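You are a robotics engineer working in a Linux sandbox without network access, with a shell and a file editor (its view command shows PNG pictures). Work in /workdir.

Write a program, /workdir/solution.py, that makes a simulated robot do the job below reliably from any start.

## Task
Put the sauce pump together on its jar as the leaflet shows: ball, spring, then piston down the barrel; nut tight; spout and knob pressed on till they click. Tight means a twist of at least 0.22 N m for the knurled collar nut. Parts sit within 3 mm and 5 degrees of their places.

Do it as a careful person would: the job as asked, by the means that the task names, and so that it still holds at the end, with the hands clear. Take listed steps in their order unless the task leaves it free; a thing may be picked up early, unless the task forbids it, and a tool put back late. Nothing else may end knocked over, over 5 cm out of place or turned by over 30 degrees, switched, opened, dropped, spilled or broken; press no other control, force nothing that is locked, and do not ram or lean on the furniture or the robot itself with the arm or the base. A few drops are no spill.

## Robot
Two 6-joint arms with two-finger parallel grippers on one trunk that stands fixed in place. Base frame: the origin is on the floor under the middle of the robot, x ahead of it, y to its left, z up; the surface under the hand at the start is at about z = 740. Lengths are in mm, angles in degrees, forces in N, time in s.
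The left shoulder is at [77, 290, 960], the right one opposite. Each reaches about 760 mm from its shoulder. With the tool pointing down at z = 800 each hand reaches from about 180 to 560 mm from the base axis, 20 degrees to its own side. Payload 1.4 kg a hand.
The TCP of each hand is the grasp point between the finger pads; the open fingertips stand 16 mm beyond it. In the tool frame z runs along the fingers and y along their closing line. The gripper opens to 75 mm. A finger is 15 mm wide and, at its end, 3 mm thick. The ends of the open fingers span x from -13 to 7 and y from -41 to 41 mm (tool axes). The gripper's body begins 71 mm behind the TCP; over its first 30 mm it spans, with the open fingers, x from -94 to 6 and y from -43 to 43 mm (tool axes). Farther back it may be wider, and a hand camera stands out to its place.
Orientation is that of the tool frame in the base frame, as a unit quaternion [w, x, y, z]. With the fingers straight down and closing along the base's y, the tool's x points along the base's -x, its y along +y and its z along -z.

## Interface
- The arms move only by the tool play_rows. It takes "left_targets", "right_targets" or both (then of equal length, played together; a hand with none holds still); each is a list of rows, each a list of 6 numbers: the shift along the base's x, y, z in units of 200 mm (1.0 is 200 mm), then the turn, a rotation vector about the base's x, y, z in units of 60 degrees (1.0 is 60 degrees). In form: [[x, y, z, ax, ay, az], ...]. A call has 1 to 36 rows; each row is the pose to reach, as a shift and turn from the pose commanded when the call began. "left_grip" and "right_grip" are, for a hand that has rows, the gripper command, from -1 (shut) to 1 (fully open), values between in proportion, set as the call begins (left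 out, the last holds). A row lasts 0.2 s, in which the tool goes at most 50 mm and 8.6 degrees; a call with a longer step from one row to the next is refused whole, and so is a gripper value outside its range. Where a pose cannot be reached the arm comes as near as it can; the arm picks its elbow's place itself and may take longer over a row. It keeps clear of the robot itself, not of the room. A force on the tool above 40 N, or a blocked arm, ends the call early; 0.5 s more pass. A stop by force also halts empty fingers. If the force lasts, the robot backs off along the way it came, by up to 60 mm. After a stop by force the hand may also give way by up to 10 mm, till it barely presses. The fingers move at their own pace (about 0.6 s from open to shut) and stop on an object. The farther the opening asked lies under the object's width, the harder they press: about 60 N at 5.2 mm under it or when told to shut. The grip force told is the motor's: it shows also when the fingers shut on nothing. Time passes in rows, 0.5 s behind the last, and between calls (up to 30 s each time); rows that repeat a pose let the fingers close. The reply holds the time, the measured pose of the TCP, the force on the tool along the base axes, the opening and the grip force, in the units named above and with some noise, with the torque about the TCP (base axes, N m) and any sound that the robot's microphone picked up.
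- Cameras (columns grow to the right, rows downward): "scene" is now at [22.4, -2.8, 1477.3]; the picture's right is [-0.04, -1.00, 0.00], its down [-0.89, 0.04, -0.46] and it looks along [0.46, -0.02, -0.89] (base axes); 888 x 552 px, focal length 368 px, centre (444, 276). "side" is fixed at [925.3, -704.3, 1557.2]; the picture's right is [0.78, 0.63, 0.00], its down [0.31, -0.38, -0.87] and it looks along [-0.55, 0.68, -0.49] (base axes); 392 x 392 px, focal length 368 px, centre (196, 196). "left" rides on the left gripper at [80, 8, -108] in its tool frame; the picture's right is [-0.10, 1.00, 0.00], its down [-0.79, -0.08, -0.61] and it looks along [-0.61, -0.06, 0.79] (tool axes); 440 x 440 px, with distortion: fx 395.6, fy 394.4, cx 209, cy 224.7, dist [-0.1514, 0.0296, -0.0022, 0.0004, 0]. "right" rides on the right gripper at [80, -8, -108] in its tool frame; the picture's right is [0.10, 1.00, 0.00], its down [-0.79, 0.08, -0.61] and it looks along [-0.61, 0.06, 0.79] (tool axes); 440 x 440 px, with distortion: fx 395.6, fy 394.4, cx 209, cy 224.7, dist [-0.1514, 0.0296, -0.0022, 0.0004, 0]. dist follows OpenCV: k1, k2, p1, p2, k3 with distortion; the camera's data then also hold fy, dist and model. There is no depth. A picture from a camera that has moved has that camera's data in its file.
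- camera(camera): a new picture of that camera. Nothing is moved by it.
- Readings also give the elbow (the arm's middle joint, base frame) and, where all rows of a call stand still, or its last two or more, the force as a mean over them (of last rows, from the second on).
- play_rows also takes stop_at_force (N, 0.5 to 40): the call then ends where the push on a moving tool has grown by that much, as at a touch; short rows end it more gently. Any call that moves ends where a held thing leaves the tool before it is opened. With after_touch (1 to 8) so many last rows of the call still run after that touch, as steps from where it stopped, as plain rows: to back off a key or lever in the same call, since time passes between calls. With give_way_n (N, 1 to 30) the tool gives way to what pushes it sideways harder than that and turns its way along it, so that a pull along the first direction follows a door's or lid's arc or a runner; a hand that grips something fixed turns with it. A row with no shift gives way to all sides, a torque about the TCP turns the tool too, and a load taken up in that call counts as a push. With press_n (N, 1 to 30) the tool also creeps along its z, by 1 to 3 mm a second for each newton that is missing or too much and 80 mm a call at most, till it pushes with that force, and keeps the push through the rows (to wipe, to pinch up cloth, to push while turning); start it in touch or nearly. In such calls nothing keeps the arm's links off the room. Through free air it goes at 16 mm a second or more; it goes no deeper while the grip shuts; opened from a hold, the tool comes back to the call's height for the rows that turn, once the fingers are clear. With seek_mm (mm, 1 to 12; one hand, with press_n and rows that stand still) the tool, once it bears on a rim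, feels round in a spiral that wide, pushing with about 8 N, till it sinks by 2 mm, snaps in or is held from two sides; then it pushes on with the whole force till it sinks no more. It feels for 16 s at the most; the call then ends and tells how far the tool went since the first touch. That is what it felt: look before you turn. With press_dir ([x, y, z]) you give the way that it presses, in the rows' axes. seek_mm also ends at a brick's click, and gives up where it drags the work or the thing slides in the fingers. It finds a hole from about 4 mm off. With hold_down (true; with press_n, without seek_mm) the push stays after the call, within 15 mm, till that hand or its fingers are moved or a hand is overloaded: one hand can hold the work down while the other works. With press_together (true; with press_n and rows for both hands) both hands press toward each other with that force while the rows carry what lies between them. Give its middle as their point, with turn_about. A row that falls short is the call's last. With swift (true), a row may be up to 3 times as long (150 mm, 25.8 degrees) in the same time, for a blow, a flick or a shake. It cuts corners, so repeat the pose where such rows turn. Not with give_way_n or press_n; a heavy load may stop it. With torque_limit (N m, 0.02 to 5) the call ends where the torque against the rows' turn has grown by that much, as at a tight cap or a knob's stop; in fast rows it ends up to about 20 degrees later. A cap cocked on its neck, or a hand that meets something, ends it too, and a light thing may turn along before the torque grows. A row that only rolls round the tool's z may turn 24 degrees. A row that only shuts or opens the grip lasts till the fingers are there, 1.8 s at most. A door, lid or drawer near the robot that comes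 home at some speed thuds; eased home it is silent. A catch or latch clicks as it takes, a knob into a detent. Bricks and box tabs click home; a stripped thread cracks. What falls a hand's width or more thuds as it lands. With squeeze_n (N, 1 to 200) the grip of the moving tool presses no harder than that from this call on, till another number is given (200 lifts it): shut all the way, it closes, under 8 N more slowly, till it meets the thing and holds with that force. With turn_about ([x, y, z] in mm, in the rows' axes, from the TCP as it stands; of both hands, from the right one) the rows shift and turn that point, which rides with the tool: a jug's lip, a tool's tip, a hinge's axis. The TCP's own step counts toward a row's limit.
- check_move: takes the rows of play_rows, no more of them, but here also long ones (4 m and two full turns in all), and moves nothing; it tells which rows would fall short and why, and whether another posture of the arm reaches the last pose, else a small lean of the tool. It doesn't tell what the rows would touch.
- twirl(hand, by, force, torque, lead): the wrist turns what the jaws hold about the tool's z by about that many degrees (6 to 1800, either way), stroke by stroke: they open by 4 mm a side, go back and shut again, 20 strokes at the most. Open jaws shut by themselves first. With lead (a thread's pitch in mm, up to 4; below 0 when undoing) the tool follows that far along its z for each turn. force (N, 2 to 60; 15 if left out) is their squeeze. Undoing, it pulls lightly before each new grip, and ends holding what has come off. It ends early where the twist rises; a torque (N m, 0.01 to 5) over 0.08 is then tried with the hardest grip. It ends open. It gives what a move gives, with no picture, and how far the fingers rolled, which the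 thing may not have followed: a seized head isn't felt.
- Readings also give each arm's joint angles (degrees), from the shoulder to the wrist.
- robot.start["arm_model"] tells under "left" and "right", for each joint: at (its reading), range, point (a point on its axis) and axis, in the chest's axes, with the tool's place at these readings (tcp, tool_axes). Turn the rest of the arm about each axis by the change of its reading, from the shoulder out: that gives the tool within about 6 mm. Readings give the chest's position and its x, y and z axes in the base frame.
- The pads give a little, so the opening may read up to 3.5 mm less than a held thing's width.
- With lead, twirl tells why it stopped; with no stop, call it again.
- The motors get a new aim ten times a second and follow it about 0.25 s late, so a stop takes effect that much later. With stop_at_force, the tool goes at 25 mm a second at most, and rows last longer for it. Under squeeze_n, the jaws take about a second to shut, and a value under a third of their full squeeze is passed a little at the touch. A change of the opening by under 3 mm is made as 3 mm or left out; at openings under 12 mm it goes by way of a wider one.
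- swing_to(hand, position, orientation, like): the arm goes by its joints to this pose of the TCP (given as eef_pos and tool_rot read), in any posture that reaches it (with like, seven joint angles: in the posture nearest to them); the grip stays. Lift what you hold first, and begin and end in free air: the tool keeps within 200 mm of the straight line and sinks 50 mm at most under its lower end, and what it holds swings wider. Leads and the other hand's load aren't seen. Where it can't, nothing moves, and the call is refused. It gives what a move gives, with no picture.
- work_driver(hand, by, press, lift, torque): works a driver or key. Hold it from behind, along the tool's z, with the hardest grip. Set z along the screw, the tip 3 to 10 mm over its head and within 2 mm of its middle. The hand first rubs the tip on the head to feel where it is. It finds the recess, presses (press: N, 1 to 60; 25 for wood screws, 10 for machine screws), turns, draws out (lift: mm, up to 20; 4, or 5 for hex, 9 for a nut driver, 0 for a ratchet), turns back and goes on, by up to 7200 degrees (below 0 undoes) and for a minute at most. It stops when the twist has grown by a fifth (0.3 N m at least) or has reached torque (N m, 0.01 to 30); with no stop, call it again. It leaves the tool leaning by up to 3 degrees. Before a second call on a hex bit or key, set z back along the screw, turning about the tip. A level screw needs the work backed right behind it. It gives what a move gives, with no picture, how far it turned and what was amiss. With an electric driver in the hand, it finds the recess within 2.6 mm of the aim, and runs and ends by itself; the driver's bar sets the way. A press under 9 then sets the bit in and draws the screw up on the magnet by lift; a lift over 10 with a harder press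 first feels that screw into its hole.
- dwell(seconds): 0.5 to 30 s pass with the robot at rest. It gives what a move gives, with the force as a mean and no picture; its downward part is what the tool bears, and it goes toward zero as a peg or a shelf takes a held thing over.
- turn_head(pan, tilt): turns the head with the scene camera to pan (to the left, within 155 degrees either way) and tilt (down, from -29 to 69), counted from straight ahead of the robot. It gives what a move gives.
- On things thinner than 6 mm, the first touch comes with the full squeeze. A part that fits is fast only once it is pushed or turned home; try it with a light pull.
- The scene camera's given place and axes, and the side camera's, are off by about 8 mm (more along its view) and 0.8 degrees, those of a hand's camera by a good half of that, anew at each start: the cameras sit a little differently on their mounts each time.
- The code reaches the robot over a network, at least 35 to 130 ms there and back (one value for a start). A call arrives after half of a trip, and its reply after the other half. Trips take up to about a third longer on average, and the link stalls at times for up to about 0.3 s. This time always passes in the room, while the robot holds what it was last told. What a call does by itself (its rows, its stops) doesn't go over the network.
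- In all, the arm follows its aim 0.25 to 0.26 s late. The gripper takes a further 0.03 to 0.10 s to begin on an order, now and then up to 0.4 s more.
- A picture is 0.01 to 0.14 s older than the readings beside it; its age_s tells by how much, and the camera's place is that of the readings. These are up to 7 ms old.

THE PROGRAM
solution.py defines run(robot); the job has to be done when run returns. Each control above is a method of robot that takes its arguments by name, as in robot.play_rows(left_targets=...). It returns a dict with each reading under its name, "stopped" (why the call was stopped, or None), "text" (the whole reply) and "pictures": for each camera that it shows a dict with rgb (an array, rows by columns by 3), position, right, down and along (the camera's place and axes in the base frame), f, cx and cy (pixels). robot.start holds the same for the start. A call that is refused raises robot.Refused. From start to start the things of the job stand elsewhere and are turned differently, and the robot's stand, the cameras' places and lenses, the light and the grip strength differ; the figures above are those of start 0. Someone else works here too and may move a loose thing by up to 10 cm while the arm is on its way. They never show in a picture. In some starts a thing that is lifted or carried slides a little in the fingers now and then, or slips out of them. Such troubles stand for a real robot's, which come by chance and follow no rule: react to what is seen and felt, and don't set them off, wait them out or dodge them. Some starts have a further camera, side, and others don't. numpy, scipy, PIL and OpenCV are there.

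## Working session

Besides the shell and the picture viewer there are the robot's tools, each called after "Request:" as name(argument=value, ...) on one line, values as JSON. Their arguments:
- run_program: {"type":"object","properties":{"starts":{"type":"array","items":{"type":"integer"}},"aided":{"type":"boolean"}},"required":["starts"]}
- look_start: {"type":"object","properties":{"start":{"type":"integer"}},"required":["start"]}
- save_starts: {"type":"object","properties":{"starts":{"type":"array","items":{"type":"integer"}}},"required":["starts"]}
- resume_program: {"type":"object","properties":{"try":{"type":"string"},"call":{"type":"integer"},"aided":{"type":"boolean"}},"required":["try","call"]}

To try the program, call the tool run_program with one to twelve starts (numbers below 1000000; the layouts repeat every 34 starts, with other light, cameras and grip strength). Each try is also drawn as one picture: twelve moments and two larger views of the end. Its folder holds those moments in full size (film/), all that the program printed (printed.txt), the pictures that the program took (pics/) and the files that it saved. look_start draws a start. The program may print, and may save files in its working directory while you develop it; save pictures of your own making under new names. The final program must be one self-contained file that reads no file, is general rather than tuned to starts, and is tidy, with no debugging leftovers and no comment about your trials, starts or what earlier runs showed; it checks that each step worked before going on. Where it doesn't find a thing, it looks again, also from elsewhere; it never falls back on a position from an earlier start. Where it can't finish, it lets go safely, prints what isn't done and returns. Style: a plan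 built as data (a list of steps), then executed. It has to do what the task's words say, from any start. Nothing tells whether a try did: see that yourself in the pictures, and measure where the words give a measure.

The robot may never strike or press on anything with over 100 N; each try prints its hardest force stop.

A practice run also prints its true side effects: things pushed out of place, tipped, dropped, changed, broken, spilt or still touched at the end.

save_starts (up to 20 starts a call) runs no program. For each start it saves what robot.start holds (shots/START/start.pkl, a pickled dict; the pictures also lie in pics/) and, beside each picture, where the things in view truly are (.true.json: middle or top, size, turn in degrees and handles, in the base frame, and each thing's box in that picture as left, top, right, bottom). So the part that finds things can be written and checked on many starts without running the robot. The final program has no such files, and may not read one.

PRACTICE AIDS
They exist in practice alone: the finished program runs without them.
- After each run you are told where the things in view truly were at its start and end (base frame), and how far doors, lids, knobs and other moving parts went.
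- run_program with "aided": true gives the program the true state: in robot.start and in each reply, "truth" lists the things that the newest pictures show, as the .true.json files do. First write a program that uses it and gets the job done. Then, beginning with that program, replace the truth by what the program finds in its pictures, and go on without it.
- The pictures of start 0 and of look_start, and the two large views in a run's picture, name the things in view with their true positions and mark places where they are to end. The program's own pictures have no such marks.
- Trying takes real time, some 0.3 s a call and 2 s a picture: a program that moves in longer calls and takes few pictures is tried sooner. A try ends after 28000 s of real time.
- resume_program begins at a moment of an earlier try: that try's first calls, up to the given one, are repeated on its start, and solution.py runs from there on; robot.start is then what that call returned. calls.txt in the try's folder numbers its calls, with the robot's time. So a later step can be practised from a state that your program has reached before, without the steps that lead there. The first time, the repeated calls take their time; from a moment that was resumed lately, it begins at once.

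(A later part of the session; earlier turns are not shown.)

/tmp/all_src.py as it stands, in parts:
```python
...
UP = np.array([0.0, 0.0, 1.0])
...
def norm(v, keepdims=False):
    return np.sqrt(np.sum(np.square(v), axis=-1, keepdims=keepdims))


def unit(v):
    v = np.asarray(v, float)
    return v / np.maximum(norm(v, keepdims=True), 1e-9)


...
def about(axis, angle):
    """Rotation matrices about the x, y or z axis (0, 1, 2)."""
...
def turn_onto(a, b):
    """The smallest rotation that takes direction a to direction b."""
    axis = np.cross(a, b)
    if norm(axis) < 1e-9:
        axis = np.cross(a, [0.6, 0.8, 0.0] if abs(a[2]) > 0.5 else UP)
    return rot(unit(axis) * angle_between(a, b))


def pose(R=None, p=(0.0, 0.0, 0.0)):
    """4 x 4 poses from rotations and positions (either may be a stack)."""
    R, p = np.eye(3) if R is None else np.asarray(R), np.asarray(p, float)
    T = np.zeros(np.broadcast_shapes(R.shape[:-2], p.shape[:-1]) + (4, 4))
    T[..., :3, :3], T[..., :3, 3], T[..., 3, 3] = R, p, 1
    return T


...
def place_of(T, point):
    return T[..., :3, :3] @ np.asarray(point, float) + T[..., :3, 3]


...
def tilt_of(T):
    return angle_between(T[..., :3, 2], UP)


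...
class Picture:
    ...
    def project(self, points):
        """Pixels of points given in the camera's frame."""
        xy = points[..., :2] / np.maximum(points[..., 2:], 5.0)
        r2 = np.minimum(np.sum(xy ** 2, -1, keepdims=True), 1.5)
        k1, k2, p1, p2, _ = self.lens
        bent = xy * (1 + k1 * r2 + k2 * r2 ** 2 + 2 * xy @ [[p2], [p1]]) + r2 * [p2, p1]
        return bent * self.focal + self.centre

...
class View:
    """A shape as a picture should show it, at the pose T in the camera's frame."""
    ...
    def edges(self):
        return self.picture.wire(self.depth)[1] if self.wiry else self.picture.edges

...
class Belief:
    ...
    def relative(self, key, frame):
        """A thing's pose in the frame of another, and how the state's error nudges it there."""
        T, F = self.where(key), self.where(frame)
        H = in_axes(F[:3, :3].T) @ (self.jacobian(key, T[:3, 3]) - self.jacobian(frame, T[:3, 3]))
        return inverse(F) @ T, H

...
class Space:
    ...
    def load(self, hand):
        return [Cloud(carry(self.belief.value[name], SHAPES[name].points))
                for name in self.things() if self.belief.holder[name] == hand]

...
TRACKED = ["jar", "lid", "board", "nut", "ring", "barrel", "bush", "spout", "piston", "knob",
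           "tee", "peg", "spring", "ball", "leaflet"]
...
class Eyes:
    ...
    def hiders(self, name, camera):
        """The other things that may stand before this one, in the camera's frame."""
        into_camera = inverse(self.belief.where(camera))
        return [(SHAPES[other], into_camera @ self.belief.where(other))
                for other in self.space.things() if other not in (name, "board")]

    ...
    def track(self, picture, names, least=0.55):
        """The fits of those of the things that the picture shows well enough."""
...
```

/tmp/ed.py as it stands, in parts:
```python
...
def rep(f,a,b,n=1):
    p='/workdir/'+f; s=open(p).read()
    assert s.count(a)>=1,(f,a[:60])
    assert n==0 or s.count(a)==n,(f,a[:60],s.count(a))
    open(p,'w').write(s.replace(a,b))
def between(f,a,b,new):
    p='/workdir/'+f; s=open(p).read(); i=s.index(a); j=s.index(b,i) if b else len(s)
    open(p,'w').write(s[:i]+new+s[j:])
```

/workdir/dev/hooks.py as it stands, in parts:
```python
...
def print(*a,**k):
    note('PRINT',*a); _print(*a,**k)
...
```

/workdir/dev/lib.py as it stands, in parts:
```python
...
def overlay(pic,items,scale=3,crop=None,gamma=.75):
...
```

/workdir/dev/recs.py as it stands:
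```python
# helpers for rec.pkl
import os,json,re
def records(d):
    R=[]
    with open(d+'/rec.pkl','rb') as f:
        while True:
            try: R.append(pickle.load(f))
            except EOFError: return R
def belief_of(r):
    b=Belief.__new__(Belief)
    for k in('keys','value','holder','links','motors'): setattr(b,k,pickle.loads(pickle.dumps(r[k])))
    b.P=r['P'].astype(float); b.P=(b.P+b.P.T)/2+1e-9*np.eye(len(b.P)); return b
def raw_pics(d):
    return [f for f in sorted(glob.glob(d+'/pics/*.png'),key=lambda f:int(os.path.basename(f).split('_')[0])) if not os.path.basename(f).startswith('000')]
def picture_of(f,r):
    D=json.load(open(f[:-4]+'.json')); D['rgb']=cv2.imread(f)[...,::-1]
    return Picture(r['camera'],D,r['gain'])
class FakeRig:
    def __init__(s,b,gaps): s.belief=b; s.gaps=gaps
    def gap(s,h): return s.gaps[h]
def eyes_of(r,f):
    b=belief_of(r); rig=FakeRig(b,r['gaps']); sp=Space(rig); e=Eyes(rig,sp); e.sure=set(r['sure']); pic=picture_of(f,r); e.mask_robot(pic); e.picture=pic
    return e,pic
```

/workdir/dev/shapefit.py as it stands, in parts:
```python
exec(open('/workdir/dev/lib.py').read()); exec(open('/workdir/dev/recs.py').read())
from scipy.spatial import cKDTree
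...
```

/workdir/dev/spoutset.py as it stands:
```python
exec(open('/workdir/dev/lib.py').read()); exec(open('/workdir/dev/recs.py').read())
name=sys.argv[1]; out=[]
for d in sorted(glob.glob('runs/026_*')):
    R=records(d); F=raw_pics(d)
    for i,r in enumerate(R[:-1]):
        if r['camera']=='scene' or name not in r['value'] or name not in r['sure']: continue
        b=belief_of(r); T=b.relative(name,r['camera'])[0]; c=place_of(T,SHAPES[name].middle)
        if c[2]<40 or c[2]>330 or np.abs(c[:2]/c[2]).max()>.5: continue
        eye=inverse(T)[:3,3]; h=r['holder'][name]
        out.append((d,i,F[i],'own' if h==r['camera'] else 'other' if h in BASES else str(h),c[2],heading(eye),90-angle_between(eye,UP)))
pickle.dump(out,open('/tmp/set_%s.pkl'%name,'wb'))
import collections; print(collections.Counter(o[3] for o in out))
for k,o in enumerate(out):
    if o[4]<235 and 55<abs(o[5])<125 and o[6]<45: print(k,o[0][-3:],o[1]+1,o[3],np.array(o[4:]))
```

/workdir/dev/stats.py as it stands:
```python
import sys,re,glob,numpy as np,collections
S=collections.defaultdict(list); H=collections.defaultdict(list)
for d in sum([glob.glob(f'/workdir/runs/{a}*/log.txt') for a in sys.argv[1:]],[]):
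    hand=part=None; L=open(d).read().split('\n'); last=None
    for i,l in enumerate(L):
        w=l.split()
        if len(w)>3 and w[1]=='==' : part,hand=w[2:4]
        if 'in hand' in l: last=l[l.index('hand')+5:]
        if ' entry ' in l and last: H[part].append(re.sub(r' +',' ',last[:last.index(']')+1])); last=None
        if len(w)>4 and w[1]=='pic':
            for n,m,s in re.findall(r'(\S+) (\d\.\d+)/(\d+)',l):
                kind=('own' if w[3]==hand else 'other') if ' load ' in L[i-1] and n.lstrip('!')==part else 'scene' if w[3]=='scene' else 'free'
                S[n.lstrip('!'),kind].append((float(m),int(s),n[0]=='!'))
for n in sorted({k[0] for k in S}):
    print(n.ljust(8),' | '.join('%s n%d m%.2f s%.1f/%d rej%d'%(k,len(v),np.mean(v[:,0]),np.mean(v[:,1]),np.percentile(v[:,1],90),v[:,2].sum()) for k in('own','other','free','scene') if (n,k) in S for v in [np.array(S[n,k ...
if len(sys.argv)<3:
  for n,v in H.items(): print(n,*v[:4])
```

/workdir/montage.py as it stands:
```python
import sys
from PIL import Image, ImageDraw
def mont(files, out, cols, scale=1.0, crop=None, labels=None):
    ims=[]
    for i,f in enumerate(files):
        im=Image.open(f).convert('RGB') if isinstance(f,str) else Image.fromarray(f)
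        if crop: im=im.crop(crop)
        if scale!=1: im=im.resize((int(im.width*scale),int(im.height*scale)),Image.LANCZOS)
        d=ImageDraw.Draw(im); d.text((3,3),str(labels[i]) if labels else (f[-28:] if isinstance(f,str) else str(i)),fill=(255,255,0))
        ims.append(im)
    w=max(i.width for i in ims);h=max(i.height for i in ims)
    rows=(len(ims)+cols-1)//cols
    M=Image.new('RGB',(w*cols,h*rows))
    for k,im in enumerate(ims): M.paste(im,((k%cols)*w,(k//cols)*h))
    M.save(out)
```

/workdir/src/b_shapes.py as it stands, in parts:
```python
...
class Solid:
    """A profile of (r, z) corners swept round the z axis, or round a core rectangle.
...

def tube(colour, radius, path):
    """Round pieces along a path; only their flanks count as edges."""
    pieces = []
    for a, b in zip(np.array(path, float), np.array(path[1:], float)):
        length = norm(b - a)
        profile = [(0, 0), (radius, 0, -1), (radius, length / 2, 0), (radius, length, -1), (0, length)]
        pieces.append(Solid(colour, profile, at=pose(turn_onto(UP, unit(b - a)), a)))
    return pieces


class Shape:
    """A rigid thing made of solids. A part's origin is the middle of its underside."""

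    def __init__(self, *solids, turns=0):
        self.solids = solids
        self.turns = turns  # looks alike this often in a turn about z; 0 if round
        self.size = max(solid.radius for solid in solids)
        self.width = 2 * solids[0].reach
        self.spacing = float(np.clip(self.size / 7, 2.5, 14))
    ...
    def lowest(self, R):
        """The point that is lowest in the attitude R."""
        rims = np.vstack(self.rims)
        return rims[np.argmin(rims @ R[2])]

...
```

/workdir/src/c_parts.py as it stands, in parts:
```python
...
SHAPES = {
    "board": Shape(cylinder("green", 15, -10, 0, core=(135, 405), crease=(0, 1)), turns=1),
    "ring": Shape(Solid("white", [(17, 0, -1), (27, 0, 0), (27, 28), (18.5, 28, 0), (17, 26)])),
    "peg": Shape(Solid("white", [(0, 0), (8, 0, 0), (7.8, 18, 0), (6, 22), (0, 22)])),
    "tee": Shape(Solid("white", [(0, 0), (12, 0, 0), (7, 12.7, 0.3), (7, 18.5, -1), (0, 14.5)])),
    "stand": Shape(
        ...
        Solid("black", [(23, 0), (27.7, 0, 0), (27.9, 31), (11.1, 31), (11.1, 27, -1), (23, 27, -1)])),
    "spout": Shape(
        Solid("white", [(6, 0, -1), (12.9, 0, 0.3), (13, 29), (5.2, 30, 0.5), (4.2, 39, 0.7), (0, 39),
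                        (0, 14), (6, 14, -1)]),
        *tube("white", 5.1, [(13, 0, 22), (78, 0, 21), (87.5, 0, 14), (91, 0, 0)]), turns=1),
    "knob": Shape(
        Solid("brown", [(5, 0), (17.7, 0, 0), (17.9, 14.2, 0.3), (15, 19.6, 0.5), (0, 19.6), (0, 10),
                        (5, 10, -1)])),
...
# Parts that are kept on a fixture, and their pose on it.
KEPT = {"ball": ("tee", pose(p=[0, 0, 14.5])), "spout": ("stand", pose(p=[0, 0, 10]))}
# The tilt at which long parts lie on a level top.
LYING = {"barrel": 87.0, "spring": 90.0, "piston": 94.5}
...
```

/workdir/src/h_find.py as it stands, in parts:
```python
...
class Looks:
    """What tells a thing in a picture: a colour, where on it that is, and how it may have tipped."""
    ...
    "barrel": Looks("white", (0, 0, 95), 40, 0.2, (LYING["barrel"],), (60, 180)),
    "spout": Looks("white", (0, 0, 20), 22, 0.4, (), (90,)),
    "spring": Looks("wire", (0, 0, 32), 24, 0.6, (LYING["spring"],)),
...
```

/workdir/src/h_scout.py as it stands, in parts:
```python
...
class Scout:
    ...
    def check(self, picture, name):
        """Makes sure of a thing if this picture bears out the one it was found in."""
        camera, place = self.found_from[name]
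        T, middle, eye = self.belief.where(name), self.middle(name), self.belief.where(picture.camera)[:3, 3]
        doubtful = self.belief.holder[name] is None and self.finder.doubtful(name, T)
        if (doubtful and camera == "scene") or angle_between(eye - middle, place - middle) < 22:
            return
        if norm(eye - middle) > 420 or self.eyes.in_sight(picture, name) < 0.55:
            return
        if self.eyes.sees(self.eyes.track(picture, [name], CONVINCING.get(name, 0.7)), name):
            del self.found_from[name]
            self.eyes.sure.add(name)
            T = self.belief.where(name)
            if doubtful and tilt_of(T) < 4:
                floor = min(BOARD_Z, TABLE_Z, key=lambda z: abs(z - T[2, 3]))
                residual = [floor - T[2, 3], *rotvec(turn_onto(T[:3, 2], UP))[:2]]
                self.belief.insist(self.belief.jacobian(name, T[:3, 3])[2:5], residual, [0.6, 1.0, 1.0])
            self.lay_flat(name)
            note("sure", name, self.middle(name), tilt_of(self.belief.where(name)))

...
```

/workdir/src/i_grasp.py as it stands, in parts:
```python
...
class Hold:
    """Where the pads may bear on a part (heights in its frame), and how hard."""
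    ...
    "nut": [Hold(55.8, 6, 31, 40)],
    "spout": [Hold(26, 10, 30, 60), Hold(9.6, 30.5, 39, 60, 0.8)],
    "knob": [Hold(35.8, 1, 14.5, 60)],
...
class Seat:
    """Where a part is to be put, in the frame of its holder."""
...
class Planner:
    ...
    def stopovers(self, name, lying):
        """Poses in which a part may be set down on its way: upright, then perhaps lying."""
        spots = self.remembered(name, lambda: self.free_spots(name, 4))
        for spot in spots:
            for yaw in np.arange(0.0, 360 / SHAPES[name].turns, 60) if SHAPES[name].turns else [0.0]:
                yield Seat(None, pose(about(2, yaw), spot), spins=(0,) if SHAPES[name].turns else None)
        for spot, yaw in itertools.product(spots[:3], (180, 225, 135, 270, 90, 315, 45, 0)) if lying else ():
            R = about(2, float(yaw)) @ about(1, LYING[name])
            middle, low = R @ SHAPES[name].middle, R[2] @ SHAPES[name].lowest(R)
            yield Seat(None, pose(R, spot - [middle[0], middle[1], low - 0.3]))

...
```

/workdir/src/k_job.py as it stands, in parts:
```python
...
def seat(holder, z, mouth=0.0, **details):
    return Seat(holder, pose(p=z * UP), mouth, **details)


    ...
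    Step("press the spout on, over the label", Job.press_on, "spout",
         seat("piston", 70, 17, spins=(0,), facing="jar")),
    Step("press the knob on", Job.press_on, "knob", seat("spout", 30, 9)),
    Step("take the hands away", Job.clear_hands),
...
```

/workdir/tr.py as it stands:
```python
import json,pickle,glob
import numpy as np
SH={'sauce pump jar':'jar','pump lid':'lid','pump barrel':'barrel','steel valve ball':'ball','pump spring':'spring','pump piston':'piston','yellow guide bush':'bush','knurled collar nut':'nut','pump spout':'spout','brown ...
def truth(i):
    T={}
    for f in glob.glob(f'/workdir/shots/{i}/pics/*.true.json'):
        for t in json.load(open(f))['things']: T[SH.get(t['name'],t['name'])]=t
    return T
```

View /workdir/v/a.png

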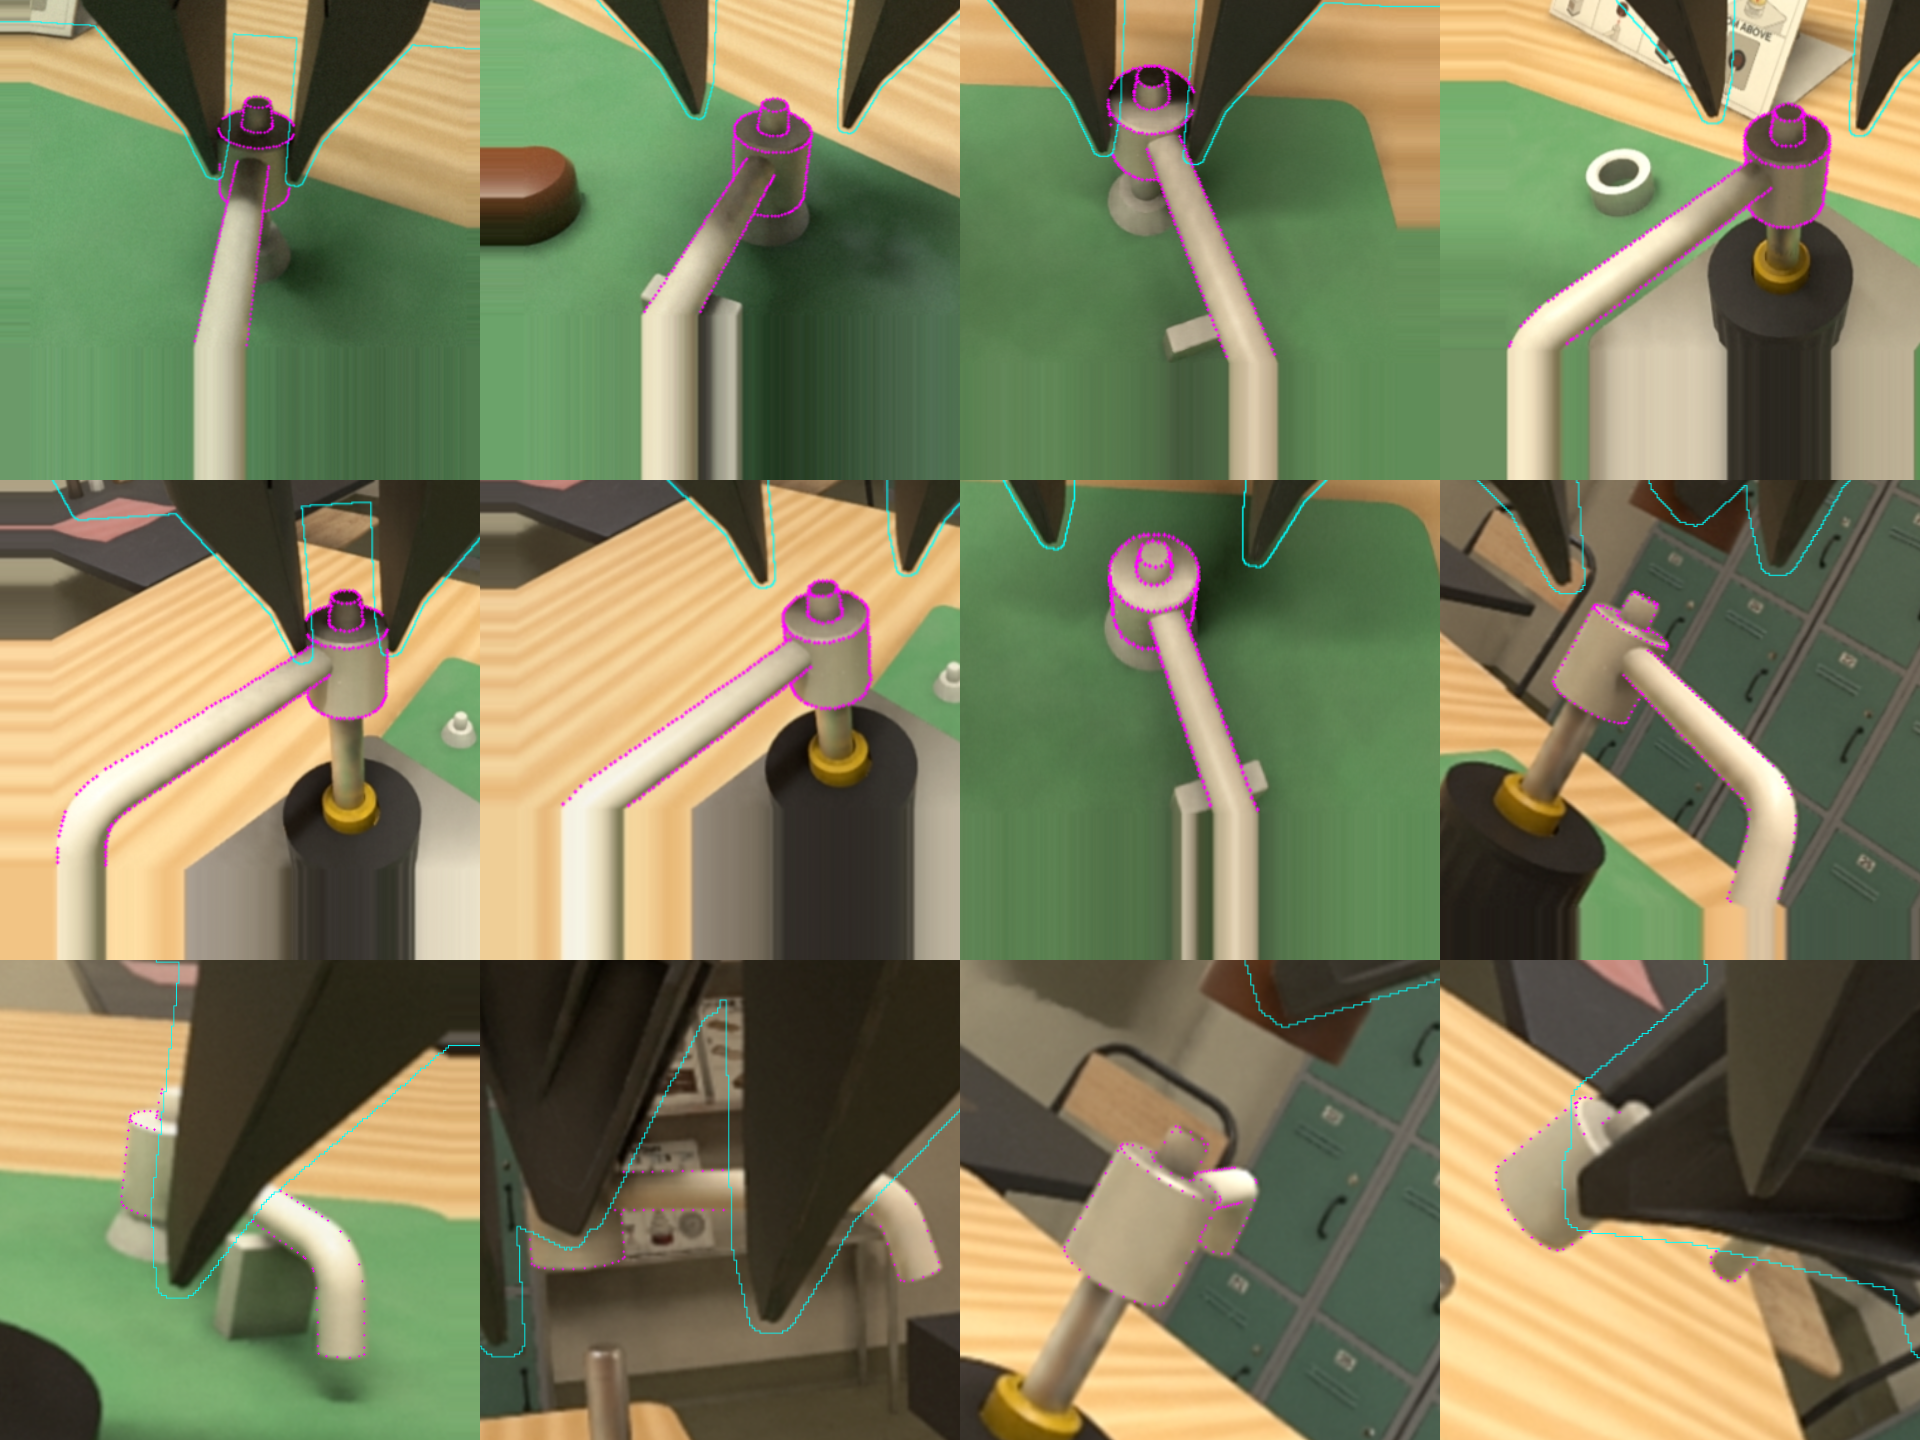

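```bash
cd /workdir && python3 - <<'EOF'
exec(open('/workdir/dev/ed.py').read())
between('src/c_parts.py','    "spout": Shape(','    "knob": Shape(','''    "spout": Shape(
        Solid("white", [(6, 0, -1), (12.85, 0, 0.3), (12.85, 26.3), (5.2, 27.3, 0.5), (4.15, 35.9, 0.7), (0, 35.9),
                        (0, 14), (6, 14, -1)]),
        *tube("white", 5.1, [(11, 0, 19), (77.3, 0, 18.8), (83.9, 0, 16.8), (87.9, 0, 10.5), (91.9, 0, -2.55)]),
        turns=1),
''')
rep('src/c_parts.py','"spout": ("stand", pose(p=[0, 0, 10]))}','"spout": ("stand", pose(p=[0, 0, 12.6]))}')
rep('src/c_parts.py','# The tilt at which long parts lie','''# Off its stand, the spout rests on its nozzle and so is tilted.
STANDING = {"spout": -2.1}
# The tilt at which long parts lie''')
between('src/b_shapes.py','def tube(','class Shape:','''def tube(colour, radius, path):
    """Round pieces along a path; only their flanks and the last rim count as edges."""
    pieces, path = [], np.array(path, float)
    for a, b in zip(path, path[1:]):
        length, rim = norm(b - a), 0.3 if len(pieces) == len(path) - 2 else -1
        profile = [(0, 0), (radius, 0, -1), (radius, length / 2, 0), (radius, length, rim), (0, length)]
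        pieces.append(Solid(colour, profile, at=pose(turn_onto(UP, unit(b - a)), a)))
    return pieces


''')
rep('src/i_grasp.py','"spout": [Hold(26, 10, 30, 60), Hold(9.6, 30.5, 39, 60, 0.8)]','"spout": [Hold(25.7, 6, 26, 60), Hold(9.6, 27.8, 36, 60, 0.8)]')
rep('src/i_grasp.py','''                yield Seat(None, pose(about(2, yaw), spot), spins=(0,) if SHAPES[name].turns else None)''','''                R = about(2, yaw) @ about(1, STANDING.get(name, 0.0))
                yield Seat(None, pose(R, spot - R[2] @ SHAPES[name].lowest(R) * UP),
                           spins=(0,) if SHAPES[name].turns else None)''')
rep('src/h_scout.py','if doubtful and tilt_of(T) < 4:','if doubtful and tilt_of(T) < 4 and name not in STANDING:')
rep('src/h_find.py','"spout": Looks("white", (0, 0, 20), 22, 0.4, (), (90,)),','"spout": Looks("white", (0, 0, 17), 22, 0.4, (), (90,)),')
rep('src/k_job.py','seat("piston", 70, 17, spins','seat("piston", 72.8, 14.2, spins')
rep('src/k_job.py','seat("spout", 30, 9)','seat("spout", 27.9, 8)')
rep('dev/lib.py','760])','762.6])')
EOF
python3 dev/stats.py 026 025; grep -h "seated knob\|seated spout" runs/02[56]*/log.txt | cut -c1-70
```

```text
ball     free n93 m0.81 s4.3/8 rej2 | scene n41 m0.85 s7.6/14 rej0
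barrel   own n51 m0.86 s2.8/6 rej1 | other n28 m0.86 s4.2/9 rej0 | free n427 m0.84 s2.5/6 rej2 | scene n109 m0.83 s2.8/6 rej0
board    free n1077 m0.85 s0.9/2 rej12 | scene n189 m0.93 s1.0/3 rej0
bush     own n34 m0.85 s0.6/1 rej0 | other n24 m0.84 s5.7/12 rej0 | free n426 m0.79 s4.4/9 rej38 | scene n129 m0.83 s4.7/13 rej5
jar      free n232 m0.86 s4.8/9 rej6 | scene n157 m0.89 s4.1/10 rej2
knob     own n51 m0.80 s3.8/8 rej2 | other n41 m0.84 s4.8/6 rej1 | free n259 m0.83 s2.3/5 rej0 | scene n147 m0.87 s0.5/1 rej0
leaflet  free n125 m0.87 s2.9/5 rej11 | scene n142 m0.93 s0.5/1 rej0
lid      own n44 m0.85 s3.1/2 rej1 | other n33 m0.86 s3.8/7 rej0 | free n621 m0.82 s3.5/8 rej8 | scene n154 m0.88 s2.6/5 rej4
nut      own n42 m0.88 s1.8/2 rej0 | other n32 m0.85 s3.8/9 rej0 | free n407 m0.84 s5.5/6 rej31 | scene n138 m0.88 s13.8/18 rej16
peg      free n244 m0.85 s1.4/3 rej0 | scene n161 m0.88 s0.6/1 rej0
piston   own n54 m0.84 s2.9/8 rej3 | other n29 m0.87 s3.3/8 rej0 | free n616 m0.79 s3.0/7 rej27 | scene n86 m0.85 s2.1/6 rej0
ring     free n313 m0.88 s1.5/3 rej2 | scene n136 m0.91 s0.4/1 rej0
spout    own n47 m0.73 s8.6/21 rej6 | other n31 m0.75 s18.0/30 rej7 | free n398 m0.79 s7.1/18 rej41 | scene n132 m0.85 s7.0/21 rej11
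spring   own n46 m0.50 s5.0/15 rej34 | other n34 m0.36 s3.6/8 rej34 | free n164 m0.69 s3.1/8 rej41 | scene n64 m0.81 s1.3/3 rej2
tee      free n210 m0.82 s1.3/3 rej0 | scene n167 m0.85 s1.3/2 rej0
[456] seated spout [-2.   0.2 -1.8 -1.   0.2 -0. ]
[503] seated knob [  -1.1    0.    -0.6   -0.4    0.4 -120.2]
[409] seated spout [ 0.2 -0.3  0.6 -0.5  0.5 -0. ]
[453] seated knob [ -3.2  -0.5  -0.3   0.5   0.3 132.1]
[505] seated spout [ 0.2  0.7  0.8  0.2  0.1 -1. ]
[547] seated knob [   1.5   -0.5   -1.4   -0.1   -0.9 -119.9]
[483] seated spout [ 0.6 -0.3 -0.1 -0.4 -0.2 -0.2]
[532] seated knob [-0.2  0.1 -0.2  0.5 -0.5 35.9]
[495] seated spout [ 0.6 -0.1 -0.2 -0.6  0.4  0. ]
[540] seated knob [   0.6   -0.3   -0.5   -0.     0.1 -131.8]
[562] seated spout [ 0.2 -0.9  0.4  1.7  0.3 -0.3]
[611] seated knob [-1.7  1.2 -0.7 -0.4 -0.2 60. ]
[559] seated spout [-0.   0.7  1.9 -2.  -0.5  1.2]
[600] seated knob [  -0.5   -0.8   -1.5    0.9   -0.6 -119.7]
[471] seated spout [ 0.3  0.1 -0.7 -1.1 -0.1 -1.2]
[452] seated spout [-2.2  0.3 -0.7 -0.9  1.1 -1.7]
[506] seated knob [ -0.5  -0.1  -1.2   0.2   0.2 131.9]
[739] seated spout [-1.1 -0.1  0.6  2.4  1.1  2.1]
[796] seated knob [ -0.8  -0.   -0.6  -0.4  -1.3 -35.7]
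```

```bash
cd /workdir && grep -h PRINT runs/026_start{118,120,132}/log.txt | cut -c1-150; for s in 118 120 132; do echo == $s; grep -B4 -A7 "the lid is not where" runs/026_start$s/log.txt | cut -c1-170; done
```

```text
[75] PRINT lay the lid on the jar: the lid is not where it was
[618] PRINT The pump is together.
[66] PRINT lay the lid on the jar: the lid is not where it was
[219] PRINT put the spring down the barrel: the right arm was stopped: stopped in row 1 (left hand): the held thing left the tool; the commanded pose 
[606] PRINT The pump is together.
[57] PRINT lay the lid on the jar: the lid is not where it was
[194] PRINT put the spring down the barrel: the spring is not where it was
[218] PRINT put the spring down the barrel: the fingers did not close on the spring
[426] PRINT slide the bush down the rod: the fingers did not close on the bush
[801] PRINT The pump is together.
== 118
[71] pic 20 scene jar 0.92/8 lid 0.89/0 board 0.94/0 nut 0.92/1 ring 0.90/0 barrel 0.82/2 bush 0.88/2 spout 0.90/2 piston 0.83/1 knob 0.85/3 tee 0.79/1 peg 0.88/0 spring 
[71] == lid left 0.76 lean 10.0 w 42.6 to jar
[75] pic 21 left !lid 0.03/3 board 0.86/0
[75] pic 21 left !lid 0.05/2
[75] PRINT lay the lid on the jar: the lid is not where it was
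[78] pic 22 scene jar 0.93/7 board 0.94/0 nut 0.92/1 ring 0.90/0 barrel 0.83/2 bush 0.87/2 spout 0.92/1 piston 0.83/1 knob 0.85/2 tee 0.80/0 peg 0.90/0 spring 0.78/1 ball
[83] pic 23 scene jar 0.92/5 board 0.94/0 nut 0.92/1 ring 0.90/0 barrel 0.81/2 bush 0.88/2 spout 0.87/1 piston 0.83/6 knob 0.88/1 tee 0.82/4 peg 0.89/0 spring 0.78/0 ball
[84] pic 24 scene jar 0.92/5 board 0.94/0 nut 0.92/1 ring 0.90/0 barrel 0.81/2 bush 0.88/2 spout 0.87/0 piston 0.83/4 knob 0.88/1 tee 0.79/0 peg 0.89/0 spring 0.78/1 ball
[84] find lid 4 0.86: 0.88/0.92/1.00
[84] pic 24 scene lid 0.88/0
[87] pic 25 left board 0.91/0 ring 0.90/1 barrel 0.81/13 tee 0.86/2 peg 0.89/1 !spring 0.54/9 ball 0.88/1
[87] pic 25 left lid 0.90/1
== 120
[61] pic 17 scene jar 0.92/1 lid 0.91/1 board 0.94/0 nut 0.89/1 ring 0.91/0 barrel 0.80/1 bush 0.86/2 spout 0.86/0 piston 0.88/4 knob 0.88/0 tee 0.82/2 peg 0.90/1 spring 
[61] == lid left 1.05 lean 20.0 w 42.6 to jar
[66] pic 18 left !lid 0.09/3 board 0.87/0 ring 0.90/0 barrel 0.84/3
[66] pic 18 left !lid 0.13/7
[66] PRINT lay the lid on the jar: the lid is not where it was
[69] pic 19 scene jar 0.92/1 board 0.93/0 nut 0.89/1 ring 0.91/0 bush 0.86/1 spout 0.86/0 piston 0.88/3 knob 0.88/0 tee 0.83/1 peg 0.90/1 spring 0.88/7 ball 0.88/7 leafle
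[72] pic 20 scene jar 0.92/1 board 0.93/0 nut 0.89/0 ring 0.90/0 barrel 0.86/1 bush 0.86/1 spout 0.86/0 piston 0.88/2 knob 0.88/0 tee 0.83/1 peg 0.89/0 spring 0.89/6 ball
[73] pic 21 scene jar 0.93/1 board 0.93/0 nut 0.89/0 ring 0.91/0 barrel 0.86/1 bush 0.86/1 spout 0.86/0 piston 0.88/2 knob 0.88/0 tee 0.83/2 peg 0.89/0 spring 0.89/5 ball
[73] find lid 4 0.90: 0.92/0.92/1.00
[73] pic 21 scene lid 0.92/0
[76] pic 22 left board 0.91/1 tee 0.87/1 peg 0.82/0 ball 0.86/0
[76] pic 22 left lid 0.91/1
== 132
[53] pic 14 scene jar 0.92/2 lid 0.88/1 board 0.94/1 nut 0.90/2 ring 0.92/0 barrel 0.85/2 bush 0.86/1 spout 0.86/1 piston 0.90/0 knob 0.87/0 tee 0.80/1 peg 0.88/1 spring 
[53] == lid left 0.46 lean 10.0 w 42.6 to jar
[57] pic 15 left !lid 0.18/8 board 0.85/1
[57] pic 15 left !lid 0.19/5
[57] PRINT lay the lid on the jar: the lid is not where it was
[60] pic 16 scene jar 0.93/1 board 0.94/0 nut 0.91/2 ring 0.91/0 barrel 0.86/2 bush 0.86/0 spout 0.87/0 piston 0.90/0 knob 0.87/0 tee 0.82/4 peg 0.88/2 spring 0.82/3 ball
[63] pic 17 scene jar 0.92/1 board 0.94/0 nut 0.90/1 ring 0.91/0 barrel 0.86/3 bush 0.86/0 spout 0.85/0 piston 0.90/0 knob 0.87/0 tee 0.81/1 peg 0.88/1 spring 0.80/3 ball
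[64] pic 18 scene jar 0.92/1 board 0.94/0 nut 0.90/1 ring 0.92/0 barrel 0.86/2 bush 0.86/0 spout 0.84/0 piston 0.90/0 knob 0.87/0 tee 0.81/1 peg 0.88/1 spring 0.78/2 ball
[64] find lid 4 0.87: 0.88/0.93/0.86
[64] pic 18 scene lid 0.88/0
[67] pic 19 left board 0.89/1 peg 0.87/2
[67] pic 19 left lid 0.88/1
```

```bash
cd /workdir && awk '/STEP 4/,/STEP 5/' runs/026_start132/log.txt | grep -v " scene jar" | cut -c1-150 | head -50; echo; grep -B12 -A12 "did not close on the bush" runs/026_start132/log.txt | cut -c1-150
```

```text
[184] #### STEP 4 put the spring down the barrel t 333.4 real 497
[185] pic 51 scene board 0.92/1 piston 0.88/1 tee 0.88/1 peg 0.88/1 spring 0.64/1 leaflet 0.93/0
[185] == spring left 1.05 lean 28.0 w 23 to barrel
[194] pic 52 left jar 0.88/1 board 0.88/1 !spring 0.46/3
[194] pic 52 left !spring 0.47/19
[194] PRINT put the spring down the barrel: the spring is not where it was
[197] pic 53 scene board 0.91/0 nut 0.91/1 spout 0.87/0 piston 0.89/1 knob 0.89/1 leaflet 0.93/1
[202] find spring 4 0.81: 0.82/0.99/1.00
[202] pic 55 scene spring 0.80/1
[206] pic 56 left jar 0.92/3 lid 0.73/3 board 0.85/1
[206] pic 56 left spring 0.78/5
[206] sure spring [347.2   1.  771.6] 0.01
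[206] == spring left 1.05 lean 28.0 w 23 to barrel
[210] pic 57 left jar 0.88/1 board 0.88/1 !spring 0.48/2
[210] pic 57 left !spring 0.41/9
[212] pic 58 left jar 0.86/0 board 0.87/2 !spring 0.52/0
[212] pic 58 left spring 0.64/18
[217] at grasp spring [-4.8  3.9  2.8  2.3  0.9  0.2]
[218] gap 0.0 39.9
[218] PRINT put the spring down the barrel: the fingers did not close on the spring
[223] pic 59 scene board 0.93/4 nut 0.91/1 spout 0.87/0 piston 0.77/0 knob 0.88/0 leaflet 0.93/0
[228] find spring 4 0.75: 0.76/0.99/1.00
[228] pic 61 scene spring 0.76/0
[232] pic 62 right board 0.91/0 tee 0.84/1
[232] pic 62 right !spring 0.06/3
[232] find spring 3 0.79: 0.84/0.91/1.00
[232] pic 62 right spring 0.81/1
[235] pic 63 right board 0.90/0
[235] pic 63 right !spring 0.61/8
[235] find spring 4 0.63: 0.65/0.97/1.00
[235] pic 63 right spring 0.65/1
[238] pic 64 right board 0.90/0
[238] pic 64 right !spring 0.09/3
[238] find spring 3 0.69: 0.72/0.98/1.00
[238] pic 64 right !spring 0.54/2
[241] pic 65 right jar 0.92/2 board 0.91/1
[241] pic 65 right !spring 0.64/8
[241] find spring 4 0.64: 0.71/0.99/1.00
[241] pic 65 right spring 0.71/0
[244] pic 66 right board 0.85/0
[244] pic 66 right !spring 0.64/2
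[244] find spring 3 0.62: 0.70/0.98/1.00
[244] pic 66 right spring 0.66/0
[251] pic 67 left lid 0.80/8 board 0.88/2 barrel 0.85/23
[251] find spring 4 0.69: 0.82/0.73/0.92
[251] pic 67 left spring 0.81/4
[257] pic 68 right jar 0.87/0 board 0.91/0
[257] pic 68 right !spring 0.66/14
[257] find spring 4 0.59: 0.68/0.96/1.00
[257] pic 68 right spring 0.68/0

[401] down [  0.   -0.1   0.    0.1  -0.  132.1] [2.4 2.1 0.1]
[404] pic 103 right lid 0.69/24 barrel 0.72/1 piston 0.77/13
[405] pic 104 left jar 0.76/1 lid 0.80/1 board 0.85/0 barrel 0.86/2 piston 0.64/8
[405] seated piston [  0.9  -0.3   2.2  -0.4  -0.4 132.1]
[405] TRUTH piston [450.0, 83.0, 925.0] [882.0, 969.0] yaw 12.0 tilt 0 belief [450.9  84.9 927. ] 883.53 198.09 0.6
[405] #### STEP 6 slide the bush down the rod t 826.3 real 1320
[406] pic 105 scene jar 0.90/1 lid 0.89/3 board 0.94/0 ring 0.84/1 spout 0.82/0 piston 0.70/2 tee 0.84/2 peg 0.89/3 leaflet 0.93/0
[406] == bush left 2.86 lean 28.0 w 21 to barrel
[418] pic 106 left board 0.86/2 bush 0.89/2
[420] pic 107 left board 0.85/0 bush 0.89/0
[425] at grasp bush [-2.6 -0.3 -3.   0.1  0.1 -0.1]
[426] gap 38.8 36.4
[426] PRINT slide the bush down the rod: the fingers did not close on the bush
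[431] pic 108 scene jar 0.91/0 lid 0.88/1 board 0.92/0 nut 0.91/1 spout 0.87/0 knob 0.87/0 leaflet 0.91/0
[436] pic 109 scene jar 0.87/0 lid 0.90/1 board 0.94/0 nut 0.90/1 ring 0.91/0 barrel 0.88/1 spout 0.87/0 piston 0.87/12 knob 0.87/0 tee 0.89/1 peg 0.8
[437] pic 110 scene jar 0.87/0 lid 0.90/1 board 0.94/0 nut 0.91/1 ring 0.91/1 barrel 0.88/1 spout 0.87/0 piston 0.88/9 knob 0.87/0 tee 0.88/1 peg 0.88
[437] find bush 1 0.86: 0.86/0.98/1.00
[437] pic 110 scene bush 0.86/0
[441] pic 111 right board 0.87/1
[441] pic 111 right bush 0.83/3
[441] sure bush [535.5 -42.7 762.2] 0.0
[441] == bush left 2.91 lean 28.0 w 21 to barrel
[451] pic 112 left board 0.86/0 bush 0.90/1
[453] pic 113 left board 0.85/0 bush 0.89/0
[457] at grasp bush [ 0.5  0.2 -0.5 -0.   0.1  0.1]
```

```bash
cd /workdir && python3 dev/spoutset.py spring | head -1; cat > /tmp/t.py <<'EOF'
exec(open('/workdir/dev/lib.py').read()); exec(open('/workdir/dev/recs.py').read())
S=pickle.load(open('/tmp/set_spring.pkl','rb')); ims=[]; seen=set(); L=[]
for k,o in enumerate(S):
    key=(o[0],o[3],o[4]<170)
    if key not in seen and (o[4]<170 or o[3]=='other'): seen.add(key); L.append(k)
print(len(L))
for k in L[:18]:
    d,i,f=S[k][:3]; r=records(d)[i]; e,pic=eyes_of(r,f); b=e.belief
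    e.track(pic,[n for n in TRACKED if n in e.sure and n!='spring'])
    T=b.relative('spring',pic.camera)[0]; v=View(pic,SHAPES['spring'],T,e.hiders('spring',pic.camera)); c=place_of(T,SHAPES['spring'].middle)
    rad=40*pic.focal[0]/c[2]
    im=cv2.resize(overlay(pic,[(v,(255,0,255))],scale=max(1,int(round(160/rad))),crop=(pic.project(c),rad),gamma=.9),(320,320)); cv2.putText(im,'%d %s %d %s'%(k,d[-3:],i+1,S[k][3]),(2,14),0,.5,(255,255,0),1); ims.append(im)
ims+=[ims[0]*0]*(18-len(ims))
cv2.imwrite('v/a.png',np.vstack([np.hstack(ims[k:k+6]) for k in (0,6,12)])[...,::-1])
EOF
python3 /tmp/t.py
```

```text
Counter({'None': 44, 'own': 33, 'other': 24})
18
```

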